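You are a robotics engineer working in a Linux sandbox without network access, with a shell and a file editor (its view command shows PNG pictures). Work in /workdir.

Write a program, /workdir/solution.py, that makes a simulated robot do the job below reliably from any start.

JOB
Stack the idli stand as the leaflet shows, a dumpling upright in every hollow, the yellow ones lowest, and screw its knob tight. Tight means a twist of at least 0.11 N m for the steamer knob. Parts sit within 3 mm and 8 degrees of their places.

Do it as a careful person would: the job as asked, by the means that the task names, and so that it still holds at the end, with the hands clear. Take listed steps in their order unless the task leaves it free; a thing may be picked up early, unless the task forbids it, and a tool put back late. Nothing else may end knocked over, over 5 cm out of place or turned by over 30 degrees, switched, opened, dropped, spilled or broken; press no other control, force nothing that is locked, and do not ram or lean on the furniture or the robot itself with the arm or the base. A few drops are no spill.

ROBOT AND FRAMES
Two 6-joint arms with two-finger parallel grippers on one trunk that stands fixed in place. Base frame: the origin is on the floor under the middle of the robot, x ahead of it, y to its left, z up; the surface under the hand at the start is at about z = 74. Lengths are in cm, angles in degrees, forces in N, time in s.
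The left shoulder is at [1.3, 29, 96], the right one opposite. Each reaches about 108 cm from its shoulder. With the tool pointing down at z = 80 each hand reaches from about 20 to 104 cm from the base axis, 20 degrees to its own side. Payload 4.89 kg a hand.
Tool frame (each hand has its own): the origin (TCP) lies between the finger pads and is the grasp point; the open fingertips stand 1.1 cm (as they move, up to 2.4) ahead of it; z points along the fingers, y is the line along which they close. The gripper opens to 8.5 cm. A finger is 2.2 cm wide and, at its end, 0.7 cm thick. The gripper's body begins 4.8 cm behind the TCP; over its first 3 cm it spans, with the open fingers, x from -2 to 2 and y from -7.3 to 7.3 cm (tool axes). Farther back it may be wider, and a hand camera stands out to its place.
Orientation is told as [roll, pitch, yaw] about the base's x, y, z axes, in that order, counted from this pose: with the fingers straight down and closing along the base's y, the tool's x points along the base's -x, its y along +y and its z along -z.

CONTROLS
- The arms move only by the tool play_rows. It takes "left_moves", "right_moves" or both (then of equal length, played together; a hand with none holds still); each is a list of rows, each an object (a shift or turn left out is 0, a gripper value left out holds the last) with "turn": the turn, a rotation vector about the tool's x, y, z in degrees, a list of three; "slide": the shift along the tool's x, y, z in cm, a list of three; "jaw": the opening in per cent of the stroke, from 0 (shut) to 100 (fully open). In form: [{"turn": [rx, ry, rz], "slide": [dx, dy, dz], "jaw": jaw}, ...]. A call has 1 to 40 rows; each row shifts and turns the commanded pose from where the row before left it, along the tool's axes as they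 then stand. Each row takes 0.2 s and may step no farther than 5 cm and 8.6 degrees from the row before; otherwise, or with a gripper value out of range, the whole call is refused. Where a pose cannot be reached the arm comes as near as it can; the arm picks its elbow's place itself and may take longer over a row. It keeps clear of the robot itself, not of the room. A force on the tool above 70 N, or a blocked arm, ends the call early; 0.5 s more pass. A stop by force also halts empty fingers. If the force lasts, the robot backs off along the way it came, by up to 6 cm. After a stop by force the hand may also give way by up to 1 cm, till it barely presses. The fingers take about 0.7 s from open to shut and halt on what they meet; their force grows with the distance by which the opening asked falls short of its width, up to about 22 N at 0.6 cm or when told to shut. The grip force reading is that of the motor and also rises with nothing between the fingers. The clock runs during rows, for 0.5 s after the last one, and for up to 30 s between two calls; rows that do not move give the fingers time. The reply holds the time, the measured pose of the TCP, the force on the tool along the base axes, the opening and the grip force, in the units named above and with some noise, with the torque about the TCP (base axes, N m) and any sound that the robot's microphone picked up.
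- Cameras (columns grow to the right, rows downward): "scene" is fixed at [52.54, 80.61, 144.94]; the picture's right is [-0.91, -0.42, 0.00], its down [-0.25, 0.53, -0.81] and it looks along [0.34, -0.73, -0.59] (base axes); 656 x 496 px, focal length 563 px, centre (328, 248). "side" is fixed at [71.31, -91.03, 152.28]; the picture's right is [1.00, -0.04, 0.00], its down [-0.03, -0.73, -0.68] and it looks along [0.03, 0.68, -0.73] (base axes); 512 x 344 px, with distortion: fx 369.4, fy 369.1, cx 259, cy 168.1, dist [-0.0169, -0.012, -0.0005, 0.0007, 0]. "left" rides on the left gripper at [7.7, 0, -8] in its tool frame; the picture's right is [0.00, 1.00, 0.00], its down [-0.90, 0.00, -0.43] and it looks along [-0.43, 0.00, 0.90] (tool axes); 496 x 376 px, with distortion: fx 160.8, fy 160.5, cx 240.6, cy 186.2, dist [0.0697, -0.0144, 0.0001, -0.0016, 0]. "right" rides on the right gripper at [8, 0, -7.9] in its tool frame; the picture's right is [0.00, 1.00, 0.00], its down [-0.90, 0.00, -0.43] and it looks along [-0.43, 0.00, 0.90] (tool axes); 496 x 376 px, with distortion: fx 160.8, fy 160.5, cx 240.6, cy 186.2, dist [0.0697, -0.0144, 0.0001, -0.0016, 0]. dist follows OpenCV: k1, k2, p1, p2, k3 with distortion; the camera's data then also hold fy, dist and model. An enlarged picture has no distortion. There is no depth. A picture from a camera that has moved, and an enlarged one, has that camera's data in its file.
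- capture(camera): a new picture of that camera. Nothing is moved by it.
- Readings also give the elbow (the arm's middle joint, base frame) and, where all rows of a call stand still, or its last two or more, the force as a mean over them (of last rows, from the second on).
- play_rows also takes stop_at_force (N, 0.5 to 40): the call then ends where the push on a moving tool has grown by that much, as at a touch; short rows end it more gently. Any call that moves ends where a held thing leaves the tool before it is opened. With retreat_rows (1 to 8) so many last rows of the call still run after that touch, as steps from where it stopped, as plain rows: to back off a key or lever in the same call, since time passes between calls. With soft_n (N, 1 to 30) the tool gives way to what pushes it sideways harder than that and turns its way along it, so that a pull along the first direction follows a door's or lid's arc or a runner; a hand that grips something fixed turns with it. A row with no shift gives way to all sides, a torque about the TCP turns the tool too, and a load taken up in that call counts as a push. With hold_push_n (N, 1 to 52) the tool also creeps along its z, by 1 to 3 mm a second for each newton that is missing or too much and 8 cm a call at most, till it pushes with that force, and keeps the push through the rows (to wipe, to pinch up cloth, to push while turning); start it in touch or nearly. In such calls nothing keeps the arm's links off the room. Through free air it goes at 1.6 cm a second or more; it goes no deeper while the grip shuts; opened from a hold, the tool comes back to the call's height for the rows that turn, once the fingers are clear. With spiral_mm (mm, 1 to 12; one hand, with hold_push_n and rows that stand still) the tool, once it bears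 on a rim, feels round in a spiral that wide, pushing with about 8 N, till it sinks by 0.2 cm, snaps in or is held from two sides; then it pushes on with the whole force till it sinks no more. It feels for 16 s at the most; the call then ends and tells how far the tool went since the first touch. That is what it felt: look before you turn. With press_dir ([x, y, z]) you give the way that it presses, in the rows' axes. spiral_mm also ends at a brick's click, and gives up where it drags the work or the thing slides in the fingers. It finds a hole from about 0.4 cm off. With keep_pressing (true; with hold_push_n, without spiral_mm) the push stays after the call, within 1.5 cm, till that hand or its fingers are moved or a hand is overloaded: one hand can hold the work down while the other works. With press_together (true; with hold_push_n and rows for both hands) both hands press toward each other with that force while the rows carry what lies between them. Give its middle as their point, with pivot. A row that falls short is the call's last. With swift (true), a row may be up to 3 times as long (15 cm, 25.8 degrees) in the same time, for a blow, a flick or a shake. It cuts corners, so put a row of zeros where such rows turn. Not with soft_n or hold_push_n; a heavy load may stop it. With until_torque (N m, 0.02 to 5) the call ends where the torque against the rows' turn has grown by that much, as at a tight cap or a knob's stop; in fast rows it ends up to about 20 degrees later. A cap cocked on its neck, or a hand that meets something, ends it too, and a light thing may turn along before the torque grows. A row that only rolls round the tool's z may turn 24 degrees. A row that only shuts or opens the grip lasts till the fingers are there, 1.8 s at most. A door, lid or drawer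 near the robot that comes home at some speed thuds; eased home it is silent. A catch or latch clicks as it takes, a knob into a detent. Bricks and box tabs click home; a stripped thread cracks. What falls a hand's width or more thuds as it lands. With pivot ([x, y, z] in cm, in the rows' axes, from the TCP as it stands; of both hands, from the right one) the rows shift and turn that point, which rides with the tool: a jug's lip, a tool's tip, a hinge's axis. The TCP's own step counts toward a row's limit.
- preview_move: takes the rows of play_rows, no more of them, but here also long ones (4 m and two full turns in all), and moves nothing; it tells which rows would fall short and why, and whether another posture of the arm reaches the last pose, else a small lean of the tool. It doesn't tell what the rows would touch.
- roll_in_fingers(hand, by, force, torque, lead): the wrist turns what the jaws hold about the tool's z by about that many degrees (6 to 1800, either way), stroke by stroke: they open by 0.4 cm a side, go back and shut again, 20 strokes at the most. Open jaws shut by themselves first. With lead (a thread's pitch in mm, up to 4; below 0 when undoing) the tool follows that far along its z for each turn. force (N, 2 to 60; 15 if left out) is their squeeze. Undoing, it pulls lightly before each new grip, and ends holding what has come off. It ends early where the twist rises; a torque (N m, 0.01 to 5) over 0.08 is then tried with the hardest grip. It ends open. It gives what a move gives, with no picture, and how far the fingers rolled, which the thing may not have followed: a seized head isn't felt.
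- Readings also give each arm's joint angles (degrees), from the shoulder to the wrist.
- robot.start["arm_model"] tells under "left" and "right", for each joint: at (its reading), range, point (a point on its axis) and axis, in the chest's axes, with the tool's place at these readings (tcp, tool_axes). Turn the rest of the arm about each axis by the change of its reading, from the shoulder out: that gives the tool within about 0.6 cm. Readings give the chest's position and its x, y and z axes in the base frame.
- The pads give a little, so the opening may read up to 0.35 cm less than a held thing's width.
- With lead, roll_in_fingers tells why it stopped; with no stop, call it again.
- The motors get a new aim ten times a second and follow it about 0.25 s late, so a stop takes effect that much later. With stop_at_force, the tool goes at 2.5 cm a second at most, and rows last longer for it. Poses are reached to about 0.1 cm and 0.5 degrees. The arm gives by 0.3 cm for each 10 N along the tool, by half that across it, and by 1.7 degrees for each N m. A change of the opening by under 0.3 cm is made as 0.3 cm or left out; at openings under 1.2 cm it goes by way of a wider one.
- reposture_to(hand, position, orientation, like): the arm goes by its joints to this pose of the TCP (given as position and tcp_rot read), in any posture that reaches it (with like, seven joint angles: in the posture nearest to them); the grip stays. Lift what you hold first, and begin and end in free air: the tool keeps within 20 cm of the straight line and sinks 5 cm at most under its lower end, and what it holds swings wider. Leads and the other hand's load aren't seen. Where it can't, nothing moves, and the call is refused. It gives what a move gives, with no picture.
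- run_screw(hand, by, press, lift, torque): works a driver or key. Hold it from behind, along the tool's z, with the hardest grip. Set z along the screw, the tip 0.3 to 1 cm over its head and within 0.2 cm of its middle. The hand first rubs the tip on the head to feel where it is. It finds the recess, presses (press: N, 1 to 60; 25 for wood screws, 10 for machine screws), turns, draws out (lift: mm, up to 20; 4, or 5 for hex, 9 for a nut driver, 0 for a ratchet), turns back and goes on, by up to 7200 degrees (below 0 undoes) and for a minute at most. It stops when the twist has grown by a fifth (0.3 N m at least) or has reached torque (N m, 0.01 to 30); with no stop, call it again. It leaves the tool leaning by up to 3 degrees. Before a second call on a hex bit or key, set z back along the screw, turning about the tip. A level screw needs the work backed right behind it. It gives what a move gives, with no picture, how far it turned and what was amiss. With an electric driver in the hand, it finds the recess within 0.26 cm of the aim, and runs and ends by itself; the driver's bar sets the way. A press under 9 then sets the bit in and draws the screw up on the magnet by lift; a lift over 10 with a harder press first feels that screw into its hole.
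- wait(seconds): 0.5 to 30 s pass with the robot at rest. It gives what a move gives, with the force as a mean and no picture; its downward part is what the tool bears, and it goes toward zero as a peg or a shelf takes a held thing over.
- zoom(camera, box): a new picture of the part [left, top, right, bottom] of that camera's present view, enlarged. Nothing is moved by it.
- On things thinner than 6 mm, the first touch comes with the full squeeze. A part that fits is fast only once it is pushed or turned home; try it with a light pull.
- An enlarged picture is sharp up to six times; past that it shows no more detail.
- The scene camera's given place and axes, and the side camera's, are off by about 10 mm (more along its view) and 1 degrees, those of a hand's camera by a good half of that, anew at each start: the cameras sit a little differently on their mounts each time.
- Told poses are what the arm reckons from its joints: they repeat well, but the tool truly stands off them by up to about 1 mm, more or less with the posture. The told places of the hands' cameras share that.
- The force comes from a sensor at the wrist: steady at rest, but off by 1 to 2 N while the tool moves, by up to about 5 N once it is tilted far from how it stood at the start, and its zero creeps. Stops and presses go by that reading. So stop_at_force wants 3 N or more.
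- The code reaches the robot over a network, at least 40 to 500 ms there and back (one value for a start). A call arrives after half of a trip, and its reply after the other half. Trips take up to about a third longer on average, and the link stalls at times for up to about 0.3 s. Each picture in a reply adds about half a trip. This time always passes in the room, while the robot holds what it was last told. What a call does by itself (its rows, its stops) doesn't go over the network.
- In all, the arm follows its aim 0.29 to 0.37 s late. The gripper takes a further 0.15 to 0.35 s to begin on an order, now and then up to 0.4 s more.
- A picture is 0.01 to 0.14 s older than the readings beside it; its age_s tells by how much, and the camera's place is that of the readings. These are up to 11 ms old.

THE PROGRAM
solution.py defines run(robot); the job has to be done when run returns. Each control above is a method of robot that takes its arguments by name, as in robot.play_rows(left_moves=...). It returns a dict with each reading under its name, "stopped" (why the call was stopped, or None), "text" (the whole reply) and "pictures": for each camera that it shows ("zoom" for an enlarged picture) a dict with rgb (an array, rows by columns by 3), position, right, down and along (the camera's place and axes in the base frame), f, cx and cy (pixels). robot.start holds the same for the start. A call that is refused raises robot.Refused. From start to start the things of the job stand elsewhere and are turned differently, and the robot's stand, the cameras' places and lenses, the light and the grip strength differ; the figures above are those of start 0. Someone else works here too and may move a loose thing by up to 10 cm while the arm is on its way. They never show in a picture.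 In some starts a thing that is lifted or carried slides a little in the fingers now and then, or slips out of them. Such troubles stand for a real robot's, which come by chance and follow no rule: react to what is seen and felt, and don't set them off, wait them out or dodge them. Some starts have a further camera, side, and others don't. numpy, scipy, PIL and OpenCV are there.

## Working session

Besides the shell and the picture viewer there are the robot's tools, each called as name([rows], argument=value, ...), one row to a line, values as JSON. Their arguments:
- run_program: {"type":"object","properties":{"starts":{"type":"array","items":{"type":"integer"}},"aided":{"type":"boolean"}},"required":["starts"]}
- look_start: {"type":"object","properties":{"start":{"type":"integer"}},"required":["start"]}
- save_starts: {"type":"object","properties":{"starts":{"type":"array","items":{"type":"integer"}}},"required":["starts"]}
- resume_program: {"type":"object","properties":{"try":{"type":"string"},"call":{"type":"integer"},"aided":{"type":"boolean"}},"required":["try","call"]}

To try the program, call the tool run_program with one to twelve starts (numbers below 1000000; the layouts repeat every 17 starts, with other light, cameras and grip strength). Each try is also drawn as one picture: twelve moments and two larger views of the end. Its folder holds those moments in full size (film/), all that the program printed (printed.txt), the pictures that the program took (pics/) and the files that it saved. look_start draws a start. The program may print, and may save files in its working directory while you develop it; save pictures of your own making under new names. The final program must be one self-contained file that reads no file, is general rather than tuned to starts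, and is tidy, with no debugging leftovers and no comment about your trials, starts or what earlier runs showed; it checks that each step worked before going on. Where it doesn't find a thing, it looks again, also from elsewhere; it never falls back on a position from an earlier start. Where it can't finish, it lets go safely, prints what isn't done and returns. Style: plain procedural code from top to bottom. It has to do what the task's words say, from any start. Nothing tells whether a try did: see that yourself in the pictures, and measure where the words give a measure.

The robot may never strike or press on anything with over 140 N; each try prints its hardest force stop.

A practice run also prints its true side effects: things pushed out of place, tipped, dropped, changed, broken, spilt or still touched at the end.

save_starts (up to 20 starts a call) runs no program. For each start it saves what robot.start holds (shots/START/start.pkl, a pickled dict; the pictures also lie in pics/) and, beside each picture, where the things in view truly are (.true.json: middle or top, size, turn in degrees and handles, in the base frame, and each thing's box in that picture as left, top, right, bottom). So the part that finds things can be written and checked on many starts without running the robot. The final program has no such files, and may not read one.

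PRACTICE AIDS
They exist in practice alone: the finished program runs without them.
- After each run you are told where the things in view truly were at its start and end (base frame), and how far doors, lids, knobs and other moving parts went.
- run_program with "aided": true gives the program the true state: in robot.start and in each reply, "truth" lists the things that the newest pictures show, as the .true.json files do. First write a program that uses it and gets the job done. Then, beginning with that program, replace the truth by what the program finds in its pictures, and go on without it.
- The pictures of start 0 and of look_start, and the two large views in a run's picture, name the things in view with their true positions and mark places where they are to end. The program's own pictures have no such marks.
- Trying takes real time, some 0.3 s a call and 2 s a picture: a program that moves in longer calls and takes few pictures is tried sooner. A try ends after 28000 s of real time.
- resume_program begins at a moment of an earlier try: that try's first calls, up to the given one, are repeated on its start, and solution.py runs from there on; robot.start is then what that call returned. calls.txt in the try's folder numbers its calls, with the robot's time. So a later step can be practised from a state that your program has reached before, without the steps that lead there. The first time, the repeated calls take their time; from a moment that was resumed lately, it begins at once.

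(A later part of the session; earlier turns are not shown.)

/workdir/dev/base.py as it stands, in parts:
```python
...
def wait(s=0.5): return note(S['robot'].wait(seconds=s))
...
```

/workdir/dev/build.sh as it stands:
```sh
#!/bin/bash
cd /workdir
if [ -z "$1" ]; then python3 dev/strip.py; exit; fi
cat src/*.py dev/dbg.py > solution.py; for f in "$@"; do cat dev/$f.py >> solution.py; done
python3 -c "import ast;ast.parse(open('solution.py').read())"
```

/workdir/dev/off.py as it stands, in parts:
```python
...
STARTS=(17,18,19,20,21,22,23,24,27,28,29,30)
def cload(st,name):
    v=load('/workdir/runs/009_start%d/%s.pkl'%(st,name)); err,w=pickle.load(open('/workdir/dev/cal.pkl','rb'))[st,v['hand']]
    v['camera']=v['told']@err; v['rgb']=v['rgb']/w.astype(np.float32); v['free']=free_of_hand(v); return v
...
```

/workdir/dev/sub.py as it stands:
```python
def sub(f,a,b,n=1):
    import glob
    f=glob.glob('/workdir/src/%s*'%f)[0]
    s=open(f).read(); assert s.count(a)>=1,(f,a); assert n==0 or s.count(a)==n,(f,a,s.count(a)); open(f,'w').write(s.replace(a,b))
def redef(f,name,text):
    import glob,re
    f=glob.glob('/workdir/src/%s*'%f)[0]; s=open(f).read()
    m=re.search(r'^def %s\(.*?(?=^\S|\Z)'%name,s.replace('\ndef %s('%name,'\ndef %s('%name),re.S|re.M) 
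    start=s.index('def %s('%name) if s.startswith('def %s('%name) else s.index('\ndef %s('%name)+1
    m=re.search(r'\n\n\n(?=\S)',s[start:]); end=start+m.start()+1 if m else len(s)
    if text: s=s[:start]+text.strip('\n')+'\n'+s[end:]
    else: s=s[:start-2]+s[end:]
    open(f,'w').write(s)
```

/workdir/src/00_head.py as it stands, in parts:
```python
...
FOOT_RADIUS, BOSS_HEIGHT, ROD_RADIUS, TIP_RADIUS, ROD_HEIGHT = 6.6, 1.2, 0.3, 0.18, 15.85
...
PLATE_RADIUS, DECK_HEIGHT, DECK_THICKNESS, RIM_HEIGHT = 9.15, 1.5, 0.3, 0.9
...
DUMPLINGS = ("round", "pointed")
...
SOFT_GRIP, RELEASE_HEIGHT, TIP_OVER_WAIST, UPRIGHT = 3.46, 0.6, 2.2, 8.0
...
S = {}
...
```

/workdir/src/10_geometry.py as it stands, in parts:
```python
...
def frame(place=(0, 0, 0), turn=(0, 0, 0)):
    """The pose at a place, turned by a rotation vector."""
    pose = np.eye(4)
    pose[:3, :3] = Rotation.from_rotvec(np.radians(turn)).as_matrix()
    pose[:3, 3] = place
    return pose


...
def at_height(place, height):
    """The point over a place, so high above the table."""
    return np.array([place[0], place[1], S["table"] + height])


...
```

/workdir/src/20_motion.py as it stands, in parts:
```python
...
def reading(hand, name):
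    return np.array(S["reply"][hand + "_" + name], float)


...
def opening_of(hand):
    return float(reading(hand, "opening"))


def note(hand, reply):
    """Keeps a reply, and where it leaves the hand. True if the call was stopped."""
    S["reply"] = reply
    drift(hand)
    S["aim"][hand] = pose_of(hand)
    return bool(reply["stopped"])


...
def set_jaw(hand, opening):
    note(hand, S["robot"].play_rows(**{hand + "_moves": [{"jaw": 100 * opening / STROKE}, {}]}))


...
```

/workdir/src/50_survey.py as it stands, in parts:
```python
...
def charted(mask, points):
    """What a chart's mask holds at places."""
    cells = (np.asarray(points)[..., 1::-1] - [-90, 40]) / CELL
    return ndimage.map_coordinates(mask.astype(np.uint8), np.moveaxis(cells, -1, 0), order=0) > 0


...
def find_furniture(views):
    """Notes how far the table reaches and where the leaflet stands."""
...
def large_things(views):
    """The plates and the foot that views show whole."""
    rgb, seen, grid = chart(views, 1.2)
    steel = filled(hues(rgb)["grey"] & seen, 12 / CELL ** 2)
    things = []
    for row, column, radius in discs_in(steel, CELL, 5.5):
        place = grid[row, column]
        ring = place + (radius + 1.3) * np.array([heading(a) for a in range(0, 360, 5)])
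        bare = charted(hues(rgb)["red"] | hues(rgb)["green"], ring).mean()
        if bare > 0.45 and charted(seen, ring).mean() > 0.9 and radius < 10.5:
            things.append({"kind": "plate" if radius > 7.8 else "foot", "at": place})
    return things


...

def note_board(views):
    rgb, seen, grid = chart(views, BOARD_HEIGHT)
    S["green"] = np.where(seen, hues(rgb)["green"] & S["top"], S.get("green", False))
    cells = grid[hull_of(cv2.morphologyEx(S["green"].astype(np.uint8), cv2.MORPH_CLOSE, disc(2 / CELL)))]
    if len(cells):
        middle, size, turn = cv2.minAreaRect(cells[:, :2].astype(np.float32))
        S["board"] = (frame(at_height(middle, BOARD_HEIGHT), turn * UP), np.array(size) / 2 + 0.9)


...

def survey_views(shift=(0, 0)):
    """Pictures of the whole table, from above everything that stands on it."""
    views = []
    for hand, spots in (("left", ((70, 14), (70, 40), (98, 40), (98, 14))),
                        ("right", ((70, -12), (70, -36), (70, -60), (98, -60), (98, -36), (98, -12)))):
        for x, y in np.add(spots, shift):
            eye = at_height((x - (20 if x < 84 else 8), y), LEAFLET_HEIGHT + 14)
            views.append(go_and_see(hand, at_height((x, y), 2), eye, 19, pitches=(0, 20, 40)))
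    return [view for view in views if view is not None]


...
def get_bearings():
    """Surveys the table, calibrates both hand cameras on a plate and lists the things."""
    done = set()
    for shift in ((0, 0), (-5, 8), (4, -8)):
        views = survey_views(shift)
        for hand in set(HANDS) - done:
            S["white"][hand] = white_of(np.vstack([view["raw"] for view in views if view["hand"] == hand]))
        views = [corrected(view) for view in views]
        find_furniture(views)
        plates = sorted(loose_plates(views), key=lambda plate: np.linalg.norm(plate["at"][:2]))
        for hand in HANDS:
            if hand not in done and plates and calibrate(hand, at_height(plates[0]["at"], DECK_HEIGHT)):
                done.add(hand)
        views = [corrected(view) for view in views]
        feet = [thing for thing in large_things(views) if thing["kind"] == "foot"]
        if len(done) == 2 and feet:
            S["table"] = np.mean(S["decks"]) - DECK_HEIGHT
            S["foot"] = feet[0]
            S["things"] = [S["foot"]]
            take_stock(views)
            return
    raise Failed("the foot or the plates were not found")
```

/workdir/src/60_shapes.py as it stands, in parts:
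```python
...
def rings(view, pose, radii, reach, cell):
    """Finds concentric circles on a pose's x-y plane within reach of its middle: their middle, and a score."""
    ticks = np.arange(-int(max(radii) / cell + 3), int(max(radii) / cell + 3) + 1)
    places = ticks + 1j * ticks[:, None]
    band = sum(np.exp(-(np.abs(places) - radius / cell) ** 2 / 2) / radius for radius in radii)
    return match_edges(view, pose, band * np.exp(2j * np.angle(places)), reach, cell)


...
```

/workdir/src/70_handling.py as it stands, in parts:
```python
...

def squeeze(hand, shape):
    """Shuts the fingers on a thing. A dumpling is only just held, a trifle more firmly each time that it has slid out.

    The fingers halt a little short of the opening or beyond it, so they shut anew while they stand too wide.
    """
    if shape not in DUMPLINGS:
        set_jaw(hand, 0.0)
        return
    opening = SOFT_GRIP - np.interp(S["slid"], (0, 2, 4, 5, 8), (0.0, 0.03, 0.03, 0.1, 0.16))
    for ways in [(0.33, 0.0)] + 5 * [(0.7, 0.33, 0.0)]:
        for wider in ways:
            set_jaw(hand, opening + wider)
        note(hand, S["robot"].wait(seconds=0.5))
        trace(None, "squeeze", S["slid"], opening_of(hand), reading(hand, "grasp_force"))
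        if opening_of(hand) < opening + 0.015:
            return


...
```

```bash
cd /workdir; cat > /tmp/p1.py <<'E'
exec(open('/workdir/dev/sub.py').read())
redef('70','squeeze','''
def squeeze(hand, shape):
    """Shuts the fingers on a thing. A dumpling is only just held, a trifle more firmly each time that it has slid out."""
    if shape in DUMPLINGS:
        opening = SOFT_GRIP - np.interp(S["slid"], (0, 2, 4, 5, 8), (0.0, 0.03, 0.03, 0.1, 0.16))
        set_jaw(hand, opening + 0.33)
        set_jaw(hand, opening)
        note(hand, S["robot"].wait(seconds=0.5))
    else:
        set_jaw(hand, 0.0)
    trace(None, "squeeze", S["slid"], opening_of(hand), reading(hand, "grasp_force"))
''')
sub('50','''if bare > 0.45 and charted(seen, ring).mean() > 0.9 and radius < 10.5:''','''if bare > 0.45 and charted(seen, ring).mean() > 0.9 and charted(S["top"], ring).mean() > 0.7 and radius < 10.5:''')
sub('50','''def survey_views(shift''','''def find_foot(views):
    """The place of the disc on the table whose edge is most like the foot's, or None."""
    fits = [rings(view, frame(at_height(thing["at"], 0.2)), [FOOT_RADIUS], 2.0, 0.1)
            for thing in large_things(views) if thing["kind"] == "foot" for view in views]
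    place, score = max(fits, key=lambda fit: fit[1], default=(None, 0.0))
    trace(None, "foot", place, score)
    return place if score > 0.4 else None


def survey_views(shift''')
sub('50','''    note_board(views)
    found = [(span''','''    note_board(views)
    foot = None if S["tiers"] else find_foot(views)
    if foot is not None:
        S["foot"]["at"] = foot
    found = [(span''')
sub('50','''        feet = [thing for thing in large_things(views) if thing["kind"] == "foot"]
        if len(done) == 2 and feet:
            S["table"] = np.mean(S["decks"]) - DECK_HEIGHT
            S["foot"] = feet[0]
''','''        foot = find_foot(views)
        if len(done) == 2 and foot is not None:
            S["table"] = np.mean(S["decks"]) - DECK_HEIGHT
            S["foot"] = {"kind": "foot", "at": foot}
''')
E
python3 /tmp/p1.py; ls runs/009_start17 | head -30 | tr '\n' ' '; cat > /tmp/a8.py <<'E'
exec(open('/workdir/dev/off.py').read())
trace=lambda v,n,*a: print(n,a,end=' ')
for st in STARTS:
    names=[os.path.basename(f)[:-4] for f in sorted(glob.glob('/workdir/runs/009_start%d/s*.pkl'%st))]
    views=[cload(st,n) for n in names]
    for k in ('leaflet','board','top'): S.pop(k,None)
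    find_furniture(views); print(st,len(views),[t['kind'][0] for t in large_things(views)],end=' '); find_foot(views); print()
E
python3 /tmp/a8.py 2>&1 | cut -c1-200
```

```text
calls.txt cl0.pkl cl1.pkl cl2.pkl cl3.pkl cl4.pkl cl5.pkl cr0.pkl cr1.pkl cr2.pkl cr4.pkl cr5.pkl d0_0.pkl d0_1.pkl d0_2.pkl d1_0.pkl d1_1.pkl d1_2.pkl d2_0.pkl d2_1.pkl d2_2.pkl d3_0.pkl d3_1.pkl d3_2.pkl f0.pkl f1.pkl f2.pkl f3.pkl film film.png 17 10 ['p', 'p', 'p', 'f'] foot (array([86.51, -7.15, 74.2 ]), 0.9502784013748169) 
18 10 ['p', 'p', 'p', 'f'] foot (array([88.21, -2.71, 74.2 ]), 0.9515466690063477) 
19 10 ['p', 'p', 'p', 'f'] foot (array([83.19,  7.9 , 74.2 ]), 0.9129916429519653) 
20 10 ['p', 'p', 'p', 'f'] foot (array([91.9 , -3.75, 74.2 ]), 0.9588983654975891) 
21 10 ['p', 'p', 'p', 'f'] foot (array([75.68, -2.32, 74.2 ]), 0.9425147771835327) 
22 10 ['p', 'p', 'p', 'f'] foot (array([ 73.97, -13.56,  74.2 ]), 0.9442480802536011) 
23 10 ['p', 'p', 'p', 'f'] foot (array([ 96.7 , -11.71,  74.2 ]), 0.9688246250152588) 
24 10 ['p', 'p', 'p', 'f'] foot (array([73.32, -3.51, 74.2 ]), 0.943684995174408) 
27 10 ['p', 'p', 'p', 'f'] foot (array([76.45, -6.97, 74.2 ]), 0.9545052647590637) 
28 10 ['p', 'p', 'p', 'f'] foot (array([ 94.46, -24.61,  74.2 ]), 0.9481450319290161) 
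29 10 ['p', 'p', 'p', 'f'] foot (array([84.99, -7.73, 74.2 ]), 0.9554243087768555) 
30 10 ['p', 'p', 'p', 'f'] foot (array([84.56,  4.38, 74.2 ]), 0.9226698875427246) 
```

```bash
cd /workdir; sed -i 's/return place if score > 0.4 else None/return place if score > 0.6 else None/' src/50_survey.py; dev/build.sh; awk 'length>130{print FILENAME":"FNR": "$0}' solution.py; cat src/60_shapes.py
```

```text
unused top: []
unused in take_stock ['old']
2140 lines; long: [656, 1042, 1168, 1222, 1332, 1380, 1433, 1469, 1713, 1891, 2003, 2123]
solution.py:656:             strength, pixels, along = edge_strength(view, fine, pose, points[:count, None] + offsets * ways[:count, None], ways[:count, None])
solution.py:1042:     down, right = np.gradient(cv2.GaussianBlur(cv2.erode(shade, np.ones((2, 2))) / 2 + cv2.erode(shade, np.ones((2, 2)), anchor=(0, 0)) / 2, (0, 0), 1.0))
solution.py:1168:         return near[:7].max() + 2 * near[7:].max() + 2 * (not charted(S["top"], line[:1])[0]) + abs(wrap(way - home)) / 300 + 6 * steeper
solution.py:1222:         fits.append((np.mean([score] + [silhouette(view, shape, middle, axis, 0.3)[1] for view in views[1:]]), shape, axis, middle))
solution.py:1332:     S["load"][hand] = point + np.array([radius * np.array(way) + (up - WAIST[shape]) * axis for radius, up in np.vstack(PROFILES[shape])
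solution.py:1380:     for pitch in sorted(np.append(PITCHES, np.clip(held["pitch"], PITCHES[0], PITCHES[-1])), key=lambda p: abs(p - held["pitch"])):
solution.py:1433:             if pose is not None and best_pose(hand, ends, WIDTH[shape] + 0.4, skip, least=-0.5 if skip == "rod" else 0.05) is not None:
solution.py:1469:             pose = viewpoint(hand, at_height(foot, ROD_HEIGHT - 4), at_height(foot + off * away, height), 6, other_poses=other_poses)
solution.py:1713:         seen, score = track_plate(view, [view["tool"] @ frame(tips, (hinge, roll, 0)) @ frame(-tips) @ held @ frame(turn=turn * UP)
solution.py:1891:     score, seen, axis = max(((*silhouette(view, kind, middle, axis, reach, 0.06)[::-1], axis) for axis in [UP] + tilted_axes(step)),
solution.py:2003:         carry(hand, min(poses, key=lambda pose: strain(hand, pose) + strain(hand, pose @ frame((3.5, 0, 0))) + abs(posture(hand, pose)[1]) / 9))
solution.py:2123:         steps += [("plate %d" % tier, thread_plate, plate_is_on), ("dumplings of plate %d" % tier, fill_plate, plate_is_full, kind),


# ---------------------------------------------------------------- measuring the small things

def facing(view, point):
    """A pose at a point whose x-y plane faces the camera."""
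    along = unit(point - view["camera"][:3, 3])
    right = unit(np.cross(view["camera"][:3, 1], along))
    pose = frame(point)
    pose[:3, :3] = np.column_stack([right, np.cross(along, right), along])
    return pose


def spokes(view, pose, length):
    """Points on spokes round a pose's middle, their pixels, and how sharply the colour changes along them."""
    points = apply(pose, np.array([heading(a) for a in range(0, 360, 5)])[:, None] * np.arange(0, length, 0.01)[:, None])
    pixels = project(view, points)
    colour = ndimage.gaussian_filter1d(sample(view["rgb"], pixels), 3.0, axis=1)
    return points, pixels, np.gradient(colour, axis=1) / np.sqrt(colour + 10)


def outline(view, point, kind):
    """Lines of sight that graze a dumpling or the knob near a point."""
    pose, hue = facing(view, point), hues(view["rgb"])
    own, other = (hue["yellow"], hue["grey"]) if kind == "round" else (hue["grey"], hue["yellow"])
    own = filled(own, 400).astype(np.float32)
    for _ in range(2):
        points, pixels, change = spokes(view, pose, 3.4)
        inside, valid = sample(own, pixels) > 0.5, usable(view, pixels)
        clear = valid & ~inside & (sample(other.astype(np.float32), pixels) < 0.5)
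        sharp = np.linalg.norm(change - 0.75 * change.mean(-1, keepdims=True), axis=-1)
        edges = [points[i, end - 18 + sharp[i, end - 18:end + 8].argmax()] for i, end in enumerate(inside.argmin(1))
                 if 25 < end < 310 and clear[i, end + 10:end + 30].all() and valid[i, end - 25:end].all()]
        if len(edges) < 12:
            return np.zeros((0, 3))
        if len(edges) > 45:
            pose[:3, 3] = np.mean(edges, axis=0)
    return unit(np.array(edges) - view["camera"][:3, 3])


def depth_in(kind, across, up):
    """How far points lie outside a turned shape; they are given by their distance from its axis and their height."""
    nearest = np.inf
    for profile in PROFILES[kind]:
        corners = np.array(profile)
        normals = unit(np.diff(corners, axis=0)[:, ::-1] * [1, -1])
        beyond = across[..., None] * normals[:, 0] + up[..., None] * normals[:, 1] - (corners[1:] * normals).sum(1)
        nearest = np.minimum(nearest, beyond.max(-1))
    return nearest


def grazing(kind, middle, axis, eyes, ways):
    """By how much lines of sight miss grazing a shape."""
    closest = eyes - middle - ((eyes - middle) * ways).sum(1, keepdims=True) * ways
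    points = closest[:, None] + np.linspace(-1.9, 1.9, 20)[:, None] * ways[:, None]
    up = points @ axis
    return depth_in(kind, np.sqrt(np.maximum((points ** 2).sum(-1) - up ** 2, 0)), up + WAIST[kind]).min(1)


def meeting(eyes, ways):
    """The point nearest to some lines."""
    across = np.eye(3) - ways[:, :, None] * ways[:, None]
    return np.linalg.lstsq(across.sum(0), np.einsum("nij,nj->i", across, eyes), rcond=None)[0]


def tilted_axes(step):
    """Ways that an axis may point, so many degrees apart, but for those near the vertical."""
    return [frame(turn=tilt * heading(way))[:3, 2] for tilt in range(16, 168, step)
            for way in np.arange(0, 360, step / np.sin(np.radians(tilt)))]


def fit_shape(kind, views, guess, tries):
    """Fits a shape to its outlines, from upright and from so many likely axes: misfit, axis, its middle in each view."""
    ways = [outline(view, guess, kind) for view in views]
    if min(len(way) for way in ways) < 20:
        return []
    owner = np.concatenate([np.full(len(way), i) for i, way in enumerate(ways)])
    eyes, ways = np.array([view["camera"][:3, 3] for view in views])[owner], np.vstack(ways)
    planes = np.array([facing(view, guess) for view in views])
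    outward = unit(np.einsum("nij,ni->nj", planes[owner, :3, :2], ways))
    slopes = (np.eye(len(views))[owner, :, None] * outward[:, None]).reshape(len(ways), -1)

    def middles(q):
        return planes[:, :3, 3] + np.einsum("nij,nj->ni", planes[:, :3, :2], q[3:].reshape(-1, 2))

    def errors(q):
        return np.append(grazing(kind, middles(q)[owner], unit(q[:3]), eyes, ways), np.linalg.norm(q[:3]) - 1)

    def rough_fit(axis):
        missed, weights = errors(np.append(axis, np.zeros(2 * len(views))))[:-1], np.ones(len(ways))
        for _ in range(4):
            shifts = np.linalg.lstsq(slopes * weights[:, None], missed * weights, rcond=None)[0]
            weights = 1 / np.hypot(1, (missed - slopes @ shifts) / 0.04)
        return -np.log(weights).sum(), np.append(axis, shifts)

    starts = [rough_fit(UP)[1]]
    for _, q in sorted(map(rough_fit, tilted_axes(10) if tries else []), key=lambda pair: pair[0]):
        if len(starts) <= tries and all(q[:3] @ other[:3] < 0.95 for other in starts):
            starts.append(q)
    fits = []
    for q in starts:
        fit = least_squares(errors, q, loss="cauchy", f_scale=0.03, max_nfev=15, xtol=1e-4)
        fits.append((np.sqrt(2 * fit.cost / len(ways)), unit(fit.x[:3]), middles(fit.x)))
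    return fits


def edge_field(view, pose, radius, cell):
    """The edges on a pose's x-y plane, and the cells' places. An edge is a complex number with twice its direction."""
    rgb, valid, grid = flatten(view, pose, radius, cell)
    light = cv2.GaussianBlur(np.sqrt(rgb + 5), (0, 0), 1.2)
    slope = (cv2.Sobel(light, cv2.CV_32F, 1, 0) + 1j * cv2.Sobel(light, cv2.CV_32F, 0, 1)) / 8
    return (slope ** 2).mean(-1) / ((np.abs(slope) ** 2).mean(-1) + 0.05 ** 2) * cv2.erode(valid.astype(np.uint8), disc(2)), grid


def match_edges(view, pose, pattern, reach, cell):
    """Finds a square pattern of edges on a pose's x-y plane within reach of its middle: its place, and a score up to 1."""
    edges, grid = edge_field(view, pose, (len(pattern) // 2 + 1 + np.ceil(reach / cell)) * cell, cell)
    score = sum(cv2.filter2D(part(edges).astype(np.float32), -1, part(pattern / np.abs(pattern).sum()).astype(np.float32))
                for part in (np.real, np.imag))
    score[np.linalg.norm(grid, axis=-1) > reach] = -1
    top = np.maximum(score - score.max() + 0.07 * abs(score.max()) + 1e-6, 0)
    top *= np.linalg.norm(grid - grid.reshape(-1, 3)[score.argmax()], axis=-1) < 4 * cell
    return apply(pose, (grid * top[..., None]).sum((0, 1)) / top.sum()), float(score.max())


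def pleats(view, tip, reach):
    """Finds where the pleats of a pointed dumpling meet, within reach of a guess: that place, and a score."""
    ticks = np.arange(-1.08, 1.1, 0.04)
    places = ticks + 1j * ticks[:, None]
    band = (np.abs(places) > 0.3) * (np.abs(places) < 1.1) / np.maximum(np.abs(places), 0.3)
    return match_edges(view, facing(view, tip), -band * np.exp(2j * np.angle(places)), reach, 0.04)


def rings(view, pose, radii, reach, cell):
    """Finds concentric circles on a pose's x-y plane within reach of its middle: their middle, and a score."""
    ticks = np.arange(-int(max(radii) / cell + 3), int(max(radii) / cell + 3) + 1)
    places = ticks + 1j * ticks[:, None]
    band = sum(np.exp(-(np.abs(places) - radius / cell) ** 2 / 2) / radius for radius in radii)
    return match_edges(view, pose, band * np.exp(2j * np.angle(places)), reach, cell)


def silhouette(view, shape, middle, axis, reach, cell=0.04):
    """Finds the outline of a thing whose axis is known, within reach of a guess: its middle, and a score."""
    plane, half = facing(view, middle), int(3.8 / cell)
    first = unit(np.cross(axis, [0.3, 0.9, 0.1]))
    around = np.array([heading(a)[:2] for a in range(0, 360, 10)]) @ [first, np.cross(axis, first)]
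    shade = np.zeros((2 * half + 1,) * 2, np.uint8)
    for profile in PROFILES[shape]:
        points = middle + np.vstack([radius * around + (up - WAIST[shape]) * axis for radius, up in profile])
        flat = apply(np.linalg.inv(plane), onto_plane(view, project(view, points), middle, plane[:3, 2]))[:, :2]
        cv2.fillConvexPoly(shade, cv2.convexHull((16 * (flat / cell + half)).astype(np.int32)), 255, cv2.LINE_AA, 4)
    down, right = np.gradient(cv2.GaussianBlur(cv2.erode(shade, np.ones((2, 2))) / 2 + cv2.erode(shade, np.ones((2, 2)), anchor=(0, 0)) / 2, (0, 0), 1.0))
    slope = right + 1j * down
    return match_edges(view, plane, np.abs(slope) * np.exp(2j * np.angle(slope)), reach, cell)
```

```bash
cd /workdir; ls; cat dev/build.sh; wc -l src/*; dev/build.sh; awk 'length>130 {print FILENAME": "FNR": "$0}' solution.py
```

```text
dev
pics
runs
shots
solution.py
src
start0
tools
#!/bin/bash
cd /workdir
if [ -z "$1" ]; then python3 dev/strip.py; exit; fi
cat src/*.py dev/dbg.py > solution.py; for f in "$@"; do cat dev/$f.py >> solution.py; done
python3 -c "import ast;ast.parse(open('solution.py').read())"
    67 src/00_head.py
   210 src/10_geometry.py
   101 src/20_motion.py
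   116 src/30_camera.py
   178 src/40_plates.py
   220 src/50_survey.py
   154 src/60_shapes.py
   403 src/70_handling.py
   204 src/75_stand.py
   460 src/80_rims.py
    67 src/95_main.py
  2180 total
unused top: []
unused in take_stock ['old']
2140 lines; long: [656, 1042, 1168, 1222, 1332, 1380, 1433, 1469, 1713, 1891, 2003, 2123]
solution.py: 656:             strength, pixels, along = edge_strength(view, fine, pose, points[:count, None] + offsets * ways[:count, None], ways[:count, None])
solution.py: 1042:     down, right = np.gradient(cv2.GaussianBlur(cv2.erode(shade, np.ones((2, 2))) / 2 + cv2.erode(shade, np.ones((2, 2)), anchor=(0, 0)) / 2, (0, 0), 1.0))
solution.py: 1168:         return near[:7].max() + 2 * near[7:].max() + 2 * (not charted(S["top"], line[:1])[0]) + abs(wrap(way - home)) / 300 + 6 * steeper
solution.py: 1222:         fits.append((np.mean([score] + [silhouette(view, shape, middle, axis, 0.3)[1] for view in views[1:]]), shape, axis, middle))
solution.py: 1332:     S["load"][hand] = point + np.array([radius * np.array(way) + (up - WAIST[shape]) * axis for radius, up in np.vstack(PROFILES[shape])
solution.py: 1380:     for pitch in sorted(np.append(PITCHES, np.clip(held["pitch"], PITCHES[0], PITCHES[-1])), key=lambda p: abs(p - held["pitch"])):
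solution.py: 1433:             if pose is not None and best_pose(hand, ends, WIDTH[shape] + 0.4, skip, least=-0.5 if skip == "rod" else 0.05) is not None:
solution.py: 1469:             pose = viewpoint(hand, at_height(foot, ROD_HEIGHT - 4), at_height(foot + off * away, height), 6, other_poses=other_poses)
solution.py: 1713:         seen, score = track_plate(view, [view["tool"] @ frame(tips, (hinge, roll, 0)) @ frame(-tips) @ held @ frame(turn=turn * UP)
solution.py: 1891:     score, seen, axis = max(((*silhouette(view, kind, middle, axis, reach, 0.06)[::-1], axis) for axis in [UP] + tilted_axes(step)),
solution.py: 2003:         carry(hand, min(poses, key=lambda pose: strain(hand, pose) + strain(hand, pose @ frame((3.5, 0, 0))) + abs(posture(hand, pose)[1]) / 9))
solution.py: 2123:         steps += [("plate %d" % tier, thread_plate, plate_is_on), ("dumplings of plate %d" % tier, fill_plate, plate_is_full, kind),
```

```bash
cd /workdir; cat src/00_head.py src/10_geometry.py src/20_motion.py src/30_camera.py
```

```text
"""Stacks the idli stand: spacers, plates and dumplings in the leaflet's order, then the knob.

Lengths are in cm and angles in degrees. A pose is a 4 x 4 matrix in the base frame.
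"""
import itertools

import cv2
import numpy as np
from scipy import ndimage
from scipy.optimize import least_squares
from scipy.spatial.transform import Rotation

HANDS = ("right", "left")
UP = np.array([0.0, 0.0, 1.0])

# The arms.
UPPER_ARM, FOREARM, WRIST_SIDE, WRIST_LINK, TOOL_LENGTH = 42.5, 39.2, 13.4, 10.0, 24.2
FULL_REACH = 81.2
WRIST_TURN = 168.0
STROKE = 8.5
FINGERS_DOWN = np.diag([-1.0, 1.0, -1.0, 1.0])

# The parts.
FOOT_RADIUS, BOSS_HEIGHT, ROD_RADIUS, TIP_RADIUS, ROD_HEIGHT = 6.6, 1.2, 0.3, 0.18, 15.85
SPACER_RADIUS, BORE_RADIUS = 1.0, 0.35
SPACER_HEIGHT = {"short": 2.0, "long": 4.4}
PLATE_RADIUS, DECK_HEIGHT, DECK_THICKNESS, RIM_HEIGHT = 9.15, 1.5, 0.3, 0.9
HOLLOW_OFFSET, HOLLOW_RADIUS, HOLLOW_DEPTH = 5.2, 3.1, 1.2
STEAM_HOLES = np.array([[r * np.cos(np.radians(a + b)), r * np.sin(np.radians(a + b)), 0.0]
                        for a in (0, 90, 180, 270) for r, b in ((2.4, 0), (6.6, 0), (7.7, 6), (7.7, -6))])
TOP_DECK, BOARD_HEIGHT, LEAFLET_HEIGHT, LEAFLET_SLOPE = 12.9, 1.0, 32.0, 0.25
PROFILES = {"round": [[(0, 0), (1.04, 0), (1.55, 0.39), (1.8, 1.09), (1.75, 1.79), (1.4, 2.5), (0.79, 2.91), (0, 3.03)]],
            "pointed": [[(0, 0), (1.1, 0), (1.54, 0.42), (1.74, 1.14), (1.59, 1.95), (0.27, 3.52), (0, 3.69)]],
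            "short": [[(0, 0), (1.0, 0), (1.0, 2.0), (0, 2.0)]],
            "long": [[(0, 0), (1.0, 0), (1.0, 4.4), (0, 4.4)]],
            "knob": [[(0, 0), (0.88, 0), (0.88, 1.4), (0, 1.4)],
                     [(0, 0.8), (0.88, 0.8), (1.46, 1.39), (1.46, 2.29), (1.19, 2.63), (0, 2.63)]]}

# How high above its base each small thing is gripped, how wide it is there, and where that point lies in the tool.
WAIST = {"round": 1.35, "pointed": 1.3, "short": 1.45, "long": 3.3, "knob": 1.85}
WIDTH = {"round": 3.6, "pointed": 3.5, "short": 2.0, "long": 2.0, "knob": 2.9}
GRIP_POINT = {"round": (-0.4, 0, 1.45), "pointed": (-0.45, 0, 1.5), "short": (0, 0, 1.7), "long": (0, 0, 1.4),
              "knob": (0, 0, 1.7)}
RESTING = {"short": (0, 90), "long": (0, 90), "knob": (0, 67, 90, 180)}
DUMPLINGS = ("round", "pointed")
NAMES = {"round": "yellow dumpling", "pointed": "white dumpling", "short": "short spacer", "long": "long spacer", "knob": "knob",
         "plate": "plate"}
LAYERS = ("round", "pointed", "pointed")
SOFT_GRIP, RELEASE_HEIGHT, TIP_OVER_WAIST, UPRIGHT = 3.46, 0.6, 2.2, 8.0
FINAL_TWIST, LEAD = 0.2, 1.0

# With the tool leaning this far, its camera looks straight down on what the fingers hold.
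LEAN = 40.0
PITCHES = np.arange(-45, 51, 5)
RIM_LEAN, RIM_GRIP_HEIGHT = 25.0, 0.3
TRAVEL_HEIGHT = 23.0
CELL = 0.25

S = {}


class Failed(Exception):
    """A step did not work."""


# A picture that shows nothing of what was looked for may also leave a fit without data.
TROUBLES = (Failed, ValueError, IndexError, cv2.error)


# ---------------------------------------------------------------- geometry

def unit(v):
    return v / np.linalg.norm(v, axis=-1, keepdims=True)


def wrap(angle, period=360.0):
    return (angle + period / 2) % period - period / 2


def heading(angle):
    return np.array([np.cos(np.radians(angle)), np.sin(np.radians(angle)), 0.0])


def bearing(v):
    return np.degrees(np.arctan2(v[1], v[0]))


def span(a, b):
    """The level distance between two points."""
    return np.hypot(a[0] - b[0], a[1] - b[1])


def frame(place=(0, 0, 0), turn=(0, 0, 0)):
    """The pose at a place, turned by a rotation vector."""
    pose = np.eye(4)
    pose[:3, :3] = Rotation.from_rotvec(np.radians(turn)).as_matrix()
    pose[:3, 3] = place
    return pose


def turn_of(pose):
    return np.degrees(Rotation.from_matrix(pose[:3, :3]).as_rotvec())


def apply(pose, points):
    return np.asarray(points, float) @ pose[:3, :3].T + pose[:3, 3]


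def shifted(pose, shift):
    moved = pose.copy()
    moved[:3, 3] += shift
    return moved


def tool_pose(place, roll, pitch, yaw, point=(0, 0, 0)):
    """The pose of a tool that has its given point at a place."""
    pose = np.eye(4)
    pose[:3, :3] = Rotation.from_euler("xyz", [roll, pitch, yaw], degrees=True).as_matrix()
    pose = pose @ FINGERS_DOWN
    pose[:3, 3] = np.asarray(place, float) - pose[:3, :3] @ np.asarray(point, float)
    return pose


def at_height(place, height):
    """The point over a place, so high above the table."""
    return np.array([place[0], place[1], S["table"] + height])


# ---------------------------------------------------------------- reach and clearance

def posture(hand, pose):
    """How far the arm is stretched, how far its wrist is turned, its bearing and points along its links."""
    side = 1.0 if hand == "right" else -1.0
    shoulder = S["shoulder"][hand]
    wrist = pose[:3, 3] - TOOL_LENGTH * pose[:3, 2]
    way = bearing(wrist - shoulder) - side * np.degrees(np.arcsin(min(1.0, WRIST_SIDE / span(wrist, shoulder))))
    ahead, across = heading(way), heading(way + 90)
    link = unit(np.cross(pose[:3, 2], across))
    bend = wrist - WRIST_LINK * link
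    end = bend - side * WRIST_SIDE * across
    stretch = np.linalg.norm(end - shoulder)
    twist = np.degrees(np.arctan2(np.cross(link, pose[:3, 0]) @ pose[:3, 2], -link @ pose[:3, 0]))
    rise = np.arctan2(end[2] - shoulder[2], (end - shoulder) @ ahead) + np.arccos(np.clip(
        (UPPER_ARM ** 2 + stretch ** 2 - FOREARM ** 2) / (2 * UPPER_ARM * stretch), -1, 1))
    elbow = shoulder + UPPER_ARM * (np.cos(rise) * ahead + np.sin(rise) * UP)
    links = np.vstack([np.linspace(pose[:3, 3] - 17 * pose[:3, 2], wrist, 3), np.linspace(wrist, bend, 3),
                       np.linspace(bend, end, 4), np.linspace(end, elbow, 10)])
    return stretch, twist, way, links


def reachable(hand, pose):
    stretch, twist, _, _ = posture(hand, pose)
    return 25 < stretch < FULL_REACH and abs(twist) < WRIST_TURN


def angles_of(hand, pose):
    """Roll, pitch and yaw of a pose, the yaw counted the way that the wrist has to turn."""
    angles = Rotation.from_matrix((pose @ FINGERS_DOWN)[:3, :3]).as_euler("xyz", degrees=True)
    _, twist, way, _ = posture(hand, pose)
    angles[2] = way + twist + wrap(angles[2] - way - twist)
    return angles


def fingertip(opening):
    """How far the fingertips stand ahead of the TCP."""
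    return np.sqrt(5.715 ** 2 - (opening / 2 - 0.55) ** 2) - 3.295


def hand_boxes(opening):
    """Boxes round the fingers, the body and the camera, as ranges along the tool's axes."""
    tip, pad = fingertip(opening), opening / 2
    finger = [((-1.1, 1.1), (pad, pad + 0.7), (tip - 3.8, tip)),
              ((-0.9, 0.9), (pad, pad + 1.3), (tip - 4.6, tip - 0.7)),
              ((-1.8, 1.8), (pad - 0.3, pad + 3.0), (-5.0, tip - 4.0))]
    other = [(x, (-y[1], -y[0]), z) for x, y, z in finger]
    width = 6.5 + 0.1 * opening
    return finger + other + [((-2.0, 2.0), (-width, width), (-10.0, -4.8)), ((-4.0, 4.0), (-4.3, 4.3), (-17.0, -10.0)),
                             ((-5.8, -3.2), (-1.7, 1.7), (-12.9, -8.4)), ((3.8, 10.3), (-1.7, 1.7), (-13.0, -8.5))]


def hand_points(opening):
    key = ("hand", round(opening, 1))
    if key not in S:
        points = []
        for box in hand_boxes(opening):
            grid = np.stack(np.meshgrid(*[np.linspace(a, b, int((b - a) / 1.1) + 2) for a, b in box]), -1).reshape(-1, 3)
            points.append(grid[((grid == grid.min(0)) | (grid == grid.max(0))).any(1)])
        S[key] = np.vstack(points)
    return S[key]


def outline_of(thing):
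    """Upright cylinders round a thing, as (x, y, radius, height)."""
    x, y = thing["at"][:2]
    if thing["kind"] == "plate":
        return [(x, y, PLATE_RADIUS, DECK_HEIGHT + RIM_HEIGHT)]
    if thing["kind"] != "foot":
        return [(x, y, 1.9 if thing["kind"] in DUMPLINGS else 1.5, 5.4)]
    return [(x, y, FOOT_RADIUS, BOSS_HEIGHT), (x, y, SPACER_RADIUS, S["stack"]), (x, y, ROD_RADIUS, ROD_HEIGHT)]


def obstacles(skip):
    """Upright cylinders (x, y, radius, z of the top) round the things on the table and on the stand.

    Skip is a thing, or "rod" for work along the rod, or "hollow" for work in the top plate's hollows.
    """
    cylinders = [(0.0, 0.0, 0.0, 0.0)] + [part for thing in S["things"] if thing is not skip
                                          for part in outline_of(thing)[:1 if skip == "rod" else None]]
    if S["tiers"]:
        deck = S["tiers"][-1]["deck"]
        cylinders.append((*S["foot"]["at"][:2], PLATE_RADIUS, deck + (-2.5 if skip == "hollow" else RIM_HEIGHT)))
        for index in S["tiers"][-1]["filled"]:
            cylinders += [(*hollow(index)[:2], 1.8, deck + 1.2), (*hollow(index)[:2], 1.0, deck + 2.4)]
    return np.array(cylinders) + [0, 0, 0, S["table"]]


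def hollow(index):
    """The middle of the bottom of a hollow of the top plate."""
    tier = S["tiers"][-1]
    return at_height(S["foot"]["at"], tier["deck"] - HOLLOW_DEPTH) + HOLLOW_OFFSET * heading(tier["yaw"] + 45 + 90 * index)


def outside(out, over):
    """The distance from a body, given the distances from its side and its top."""
    return np.where((out > 0) & (over > 0), np.hypot(out, over), np.maximum(out, over))


def leaflet_gap(points):
    if "leaflet" not in S:
        return np.full(len(points), np.inf)
    front, right, left = S["leaflet"]
    height = points[:, 2] - S["table"]
    beside = np.maximum(right - points[:, 1], points[:, 1] - left)
    return outside(outside(front + LEAFLET_SLOPE * height - points[:, 0], beside), height - LEAFLET_HEIGHT)


def board_gap(points):
    if "board" not in S:
        return np.full(len(points), np.inf)
    pose, half = S["board"]
    local = apply(np.linalg.inv(pose), points)
    return outside((np.abs(local[:, :2]) - half).max(1), local[:, 2])


def gaps(points, skip=None):
    """The distance of each point from the nearest thing."""
    cylinders = obstacles(skip)
    out = np.hypot(points[:, None, 0] - cylinders[:, 0], points[:, None, 1] - cylinders[:, 1]) - cylinders[:, 2]
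    return np.minimum(outside(out, points[:, None, 2] - cylinders[:, 3]).min(1), leaflet_gap(points))


def rod_gap(pose, opening):
    """How near the hand comes to the rod."""
    ends = [at_height(S["foot"]["at"], height) for height in (BOSS_HEIGHT, ROD_HEIGHT)]
    rod, boxes = apply(np.linalg.inv(pose), np.linspace(*ends, 40))[:, None], np.array(hand_boxes(opening))
    beyond = np.maximum(boxes[..., 0] - rod, rod - boxes[..., 1])
    return (np.linalg.norm(np.maximum(beyond, 0), axis=-1) + np.minimum(beyond.max(-1), 0)).min() - ROD_RADIUS


def clearance(hand, pose, opening, skip=None):
    """How near the hand and the arm come to the things on the table. The fingertips may come near the table."""
    local, links = hand_points(opening), posture(hand, pose)[3]
    points = apply(pose, local)
    ground = np.minimum(points[:, 2] - S["table"], board_gap(points)) + np.where(local[:, 2] > -1.5, 0.6, -0.2)
    rod = np.inf if "foot" not in S or skip is S["foot"] or skip == "rod" else rod_gap(pose, opening) - 0.3
    return min(gaps(points, skip).min(), ground.min(), rod, gaps(links, skip).min() - 6.5, links[:, 2].min() - S["table"] - 7.5)


def apart(hand, pose, other_pose):
    """How near an arm comes to the other one."""
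    mine, other = (np.vstack([posture(h, p)[3], apply(p, [(0, 0, -2), (0, 0, -9), (5, 0, -10)])])
                   for h, p in ((hand, pose), (other_hand(hand), other_pose)))
    return np.linalg.norm(mine[:, None] - other, axis=2).min() - 13.0


def other_hand(hand):
    return HANDS[1 - HANDS.index(hand)]


# ---------------------------------------------------------------- motion

def reading(hand, name):
    return np.array(S["reply"][hand + "_" + name], float)


def pose_of(hand):
    return tool_pose(reading(hand, "position"), *reading(hand, "tcp_rot"))


def opening_of(hand):
    return float(reading(hand, "opening"))


def note(hand, reply):
    """Keeps a reply, and where it leaves the hand. True if the call was stopped."""
    S["reply"] = reply
    drift(hand)
    S["aim"][hand] = pose_of(hand)
    return bool(reply["stopped"])


def follow(hand, poses, step=4.5, opening=None, **options):
    """Moves the tool through poses, in rows of at most the given step. True if it was stopped on the way."""
    rows, last = [], S["aim"][hand]
    for pose in poses:
        change = np.linalg.inv(last) @ pose
        turn = turn_of(change)
        count = int(max(np.linalg.norm(change[:3, 3]) / step, np.linalg.norm(turn) / 8.3)) + 1
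        for i in range(count):
            slide = frame(turn=-turn * i / count)[:3, :3] @ change[:3, 3] / count
            rows.append({"slide": slide.tolist(), "turn": (turn / count).tolist()})
        last = pose
    if opening is not None:
        rows[0]["jaw"] = 100 * opening / STROKE
    if not options:
        rows.append({})
    for first in range(0, len(rows), 40):
        for row in rows[first:first + 40]:
            S["aim"][hand] = S["aim"][hand] @ frame(row.get("slide", (0, 0, 0)), row.get("turn", (0, 0, 0)))
        if note(hand, S["robot"].play_rows(**{hand + "_moves": rows[first:first + 40]}, **options)):
            return True
    return False


def move(hand, poses, step=4.5, opening=None):
    """A move through free air."""
    if follow(hand, poses, step, opening):
        raise Failed("the %s hand was %s" % (hand, S["reply"]["stopped"]))


def set_jaw(hand, opening):
    note(hand, S["robot"].play_rows(**{hand + "_moves": [{"jaw": 100 * opening / STROKE}, {}]}))


def raised(pose):
    """A pose brought up to where the hand passes over everything."""
    return shifted(pose, UP * max(0.0, S["table"] + TRAVEL_HEIGHT - pose[2, 3]))


def drawn_in(hand, pose):
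    """A pose drawn toward the shoulder till it is in reach and clear of the leaflet."""
    for _ in range(80):
        stretch, _, _, links = posture(hand, pose)
        points = apply(pose, np.vstack([hand_points(STROKE), S["load"][hand]]))
        gap = min(leaflet_gap(links).min() - 7.0, leaflet_gap(points).min() - 1.0)
        if stretch < FULL_REACH and gap > 0:
            break
        pose = shifted(pose, 0.5 * heading(bearing(S["shoulder"][hand] - pose[:3, 3])))
    return pose


def glide(hand, start, goal, step=4.0):
    """Poses from one pose to another that turn the wrist the way it can go and stay in reach."""
    first, last = angles_of(hand, start), angles_of(hand, goal)
    count = int(max(np.linalg.norm(goal[:3, 3] - start[:3, 3]) / step, np.linalg.norm(last - first) / (1.9 * step))) + 1
    return [drawn_in(hand, tool_pose(start[:3, 3] + (goal[:3, 3] - start[:3, 3]) * i / count,
                                     *(first + (last - first) * i / count))) for i in range(1, count)] + [goal]


def route(hand, goal, step=4.0):
    """Poses that lead up, across and down to a goal."""
    start = S["aim"][hand]
    stops = [start, drawn_in(hand, raised(start)), drawn_in(hand, raised(goal)), goal]
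    return [pose for a, b in zip(stops, stops[1:]) if not np.allclose(a, b) for pose in glide(hand, a, b, step)] or [goal]


def park(hand):
    """Takes a hand out of the other's way."""
    place = at_height(S["shoulder"][hand] + [42, 12 if hand == "left" else -12, 0], TRAVEL_HEIGHT + 5)
    if span(place, S["aim"][hand][:3, 3]) > 1:
        move(hand, route(hand, tool_pose(place, 0, 0, np.clip(angles_of(hand, S["aim"][hand])[2], -120, 120))))


def travel(hand, goal, step=4.0, opening=None, beside=False):
    """Goes to a pose over the things. The other hand makes room, unless this one is to work beside it."""
    if not beside:
        park(other_hand(hand))
    move(hand, route(hand, goal, step), step + 0.5, opening)


# ---------------------------------------------------------------- cameras

def told_camera(picture):
    pose = np.eye(4)
    pose[:3, :3] = np.column_stack([picture["right"], picture["down"], picture["along"]])
    pose[:3, 3] = picture["position"]
    return pose


def mount_of(hand):
    """The pose of a hand's camera in the tool frame."""
    return S["mount"][hand] @ S["mount_error"][hand]


def project(view, points):
    local = apply(np.linalg.inv(view["camera"]), points)
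    return view["f"] * local[..., :2] / np.maximum(local[..., 2:], 0.1) + view["centre"]


def rays(view, pixels):
    flat = (np.asarray(pixels, float) - view["centre"]) / view["f"]
    return unit(np.concatenate([flat, np.ones_like(flat[..., :1])], -1) @ view["camera"][:3, :3].T)


def onto_plane(view, pixels, point, normal=UP):
    """Where the lines of sight through pixels meet a plane."""
    eye, ways = view["camera"][:3, 3], rays(view, pixels)
    return eye + ways * (((point - eye) @ normal) / (ways @ normal))[..., None]


def sample(image, pixels):
    pixels = pixels.astype(np.float32)
    return cv2.remap(image, pixels[..., 0], pixels[..., 1], cv2.INTER_LINEAR, borderMode=cv2.BORDER_REPLICATE)


def look(hand, point, radius):
    """An enlarged picture of what lies within a radius of a point."""
    lens = S["robot"].start["pictures"][hand]
    height, width = lens["rgb"].shape[:2]
    local = apply(np.linalg.inv(pose_of(hand) @ mount_of(hand)), point)
    ball = local + radius * unit(np.array([d for d in itertools.product((-1.0, 0.0, 1.0), repeat=3) if any(d)]))
    flat = ball[:, :2] / np.maximum(ball[:, 2:], 0.1)
    pixels = flat * lens["f"] + [lens["cx"], lens["cy"]]
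    size = np.array([width, height])
    half = size / 2 * np.clip((np.ptp(pixels, axis=0) / size).max(), 1 / 6, 0.9)
    middle = np.clip((pixels.min(0) + pixels.max(0)) / 2, half, size - half)
    box = [int(round(v)) for v in np.concatenate([middle - half, middle + half])]
    picture = S["robot"].zoom(camera=hand, box=box)["pictures"]["zoom"]
    told = told_camera(picture)
    return corrected({"hand": hand, "raw": picture["rgb"], "told": told, "tool": told @ np.linalg.inv(S["mount"][hand]),
                      "f": np.array([picture["f"], picture.get("fy", picture["f"])]),
                      "centre": np.array([picture["cx"], picture["cy"]]), "opening": opening_of(hand)})


def corrected(view):
    """A view with what is known by now of its camera's mount and colour cast."""
    view = dict(view, camera=view["told"] @ S["mount_error"][view["hand"]],
                rgb=(view["raw"] / S["white"][view["hand"]]).astype(np.float32))
    return dict(view, free=free_of_hand(view))


def free_of_hand(view):
    """A mask of the pixels that the hand's own fingers leave free."""
    free = np.ones(view["rgb"].shape[:2], np.uint8)
    for box in hand_boxes(view["opening"])[:7]:
        corners = apply(view["tool"], list(itertools.product(*box)))
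        cv2.fillConvexPoly(free, cv2.convexHull(np.clip(project(view, corners), -9000, 9000).astype(np.int32)), 0)
    return free


def in_sight(hand, pose, point, radius):
    """Whether the camera of a hand at a pose shows all round a point, clear of the fingers."""
    x, y, z = apply(np.linalg.inv(pose @ mount_of(hand)), point)
    lowest = 0.33 if radius > 5 or abs(x) + radius < 0.3 * z else 0.17
    return z > 0 and abs(x) + 1.6 * radius < 1.25 * z and -1.0 * z < y - 1.4 * radius and y + radius < lowest * z


def viewpoint(hand, point, eye, radius, pitches=(LEAN, 20, 0), yaws=None, other_poses=()):
    """A pose that puts a hand's camera at or near the eye's place and shows a point, or None."""
    _, pitch_now, yaw_now = angles_of(hand, S["aim"][hand])
    choices = []
    for pitch in pitches:
        for yaw in yaw_now + np.arange(-180, 180, 20) if yaws is None else yaws:
            wanted = tool_pose(eye, 0, pitch, yaw, mount_of(hand)[:3, 3])
            pose = drawn_in(hand, wanted)
            if reachable(hand, pose) and in_sight(hand, pose, point, radius):
                room = min([12.0] + [apart(hand, pose, other) for other in other_poses])
                cost = abs(angles_of(hand, pose)[2] - yaw_now) + abs(pitch - pitch_now) - 30 * room
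                choices += [(cost + 30 * span(pose[:3, 3], wanted[:3, 3]), pose)] if room > 1 else []
    for _, pose in sorted(choices, key=lambda choice: choice[0]):
        if all(clearance(hand, step, STROKE) > 1.5 for step in (pose, drawn_in(hand, raised(pose)))):
            return pose
    return None


def go_and_see(hand, point, eye, radius, **options):
    """Takes a picture of a point from the eye's place or near it. None if the hand cannot get there."""
    pose = viewpoint(hand, point, eye, radius, **options)
    if pose is None:
        return None
    travel(hand, pose, opening=STROKE)
    return look(hand, point, radius)


def set_up(robot):
    start = robot.start
    S.clear()
    S.update(robot=robot, reply=start, table=74.0, things=[], tiers=[], stack=BOSS_HEIGHT, attempt=0, slid=0,
             shoulder={}, aim={}, mount={}, mount_error={}, white={}, load={}, held={})
    for hand in HANDS:
        S["shoulder"][hand] = np.add(start["chest position"], start["arm_model"][hand]["point"][0])
        S["aim"][hand] = pose_of(hand)
        S["mount"][hand] = np.linalg.inv(pose_of(hand)) @ told_camera(start["pictures"][hand])
        S["mount_error"][hand], S["white"][hand], S["load"][hand] = np.eye(4), np.ones(3), np.zeros((0, 3))
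```

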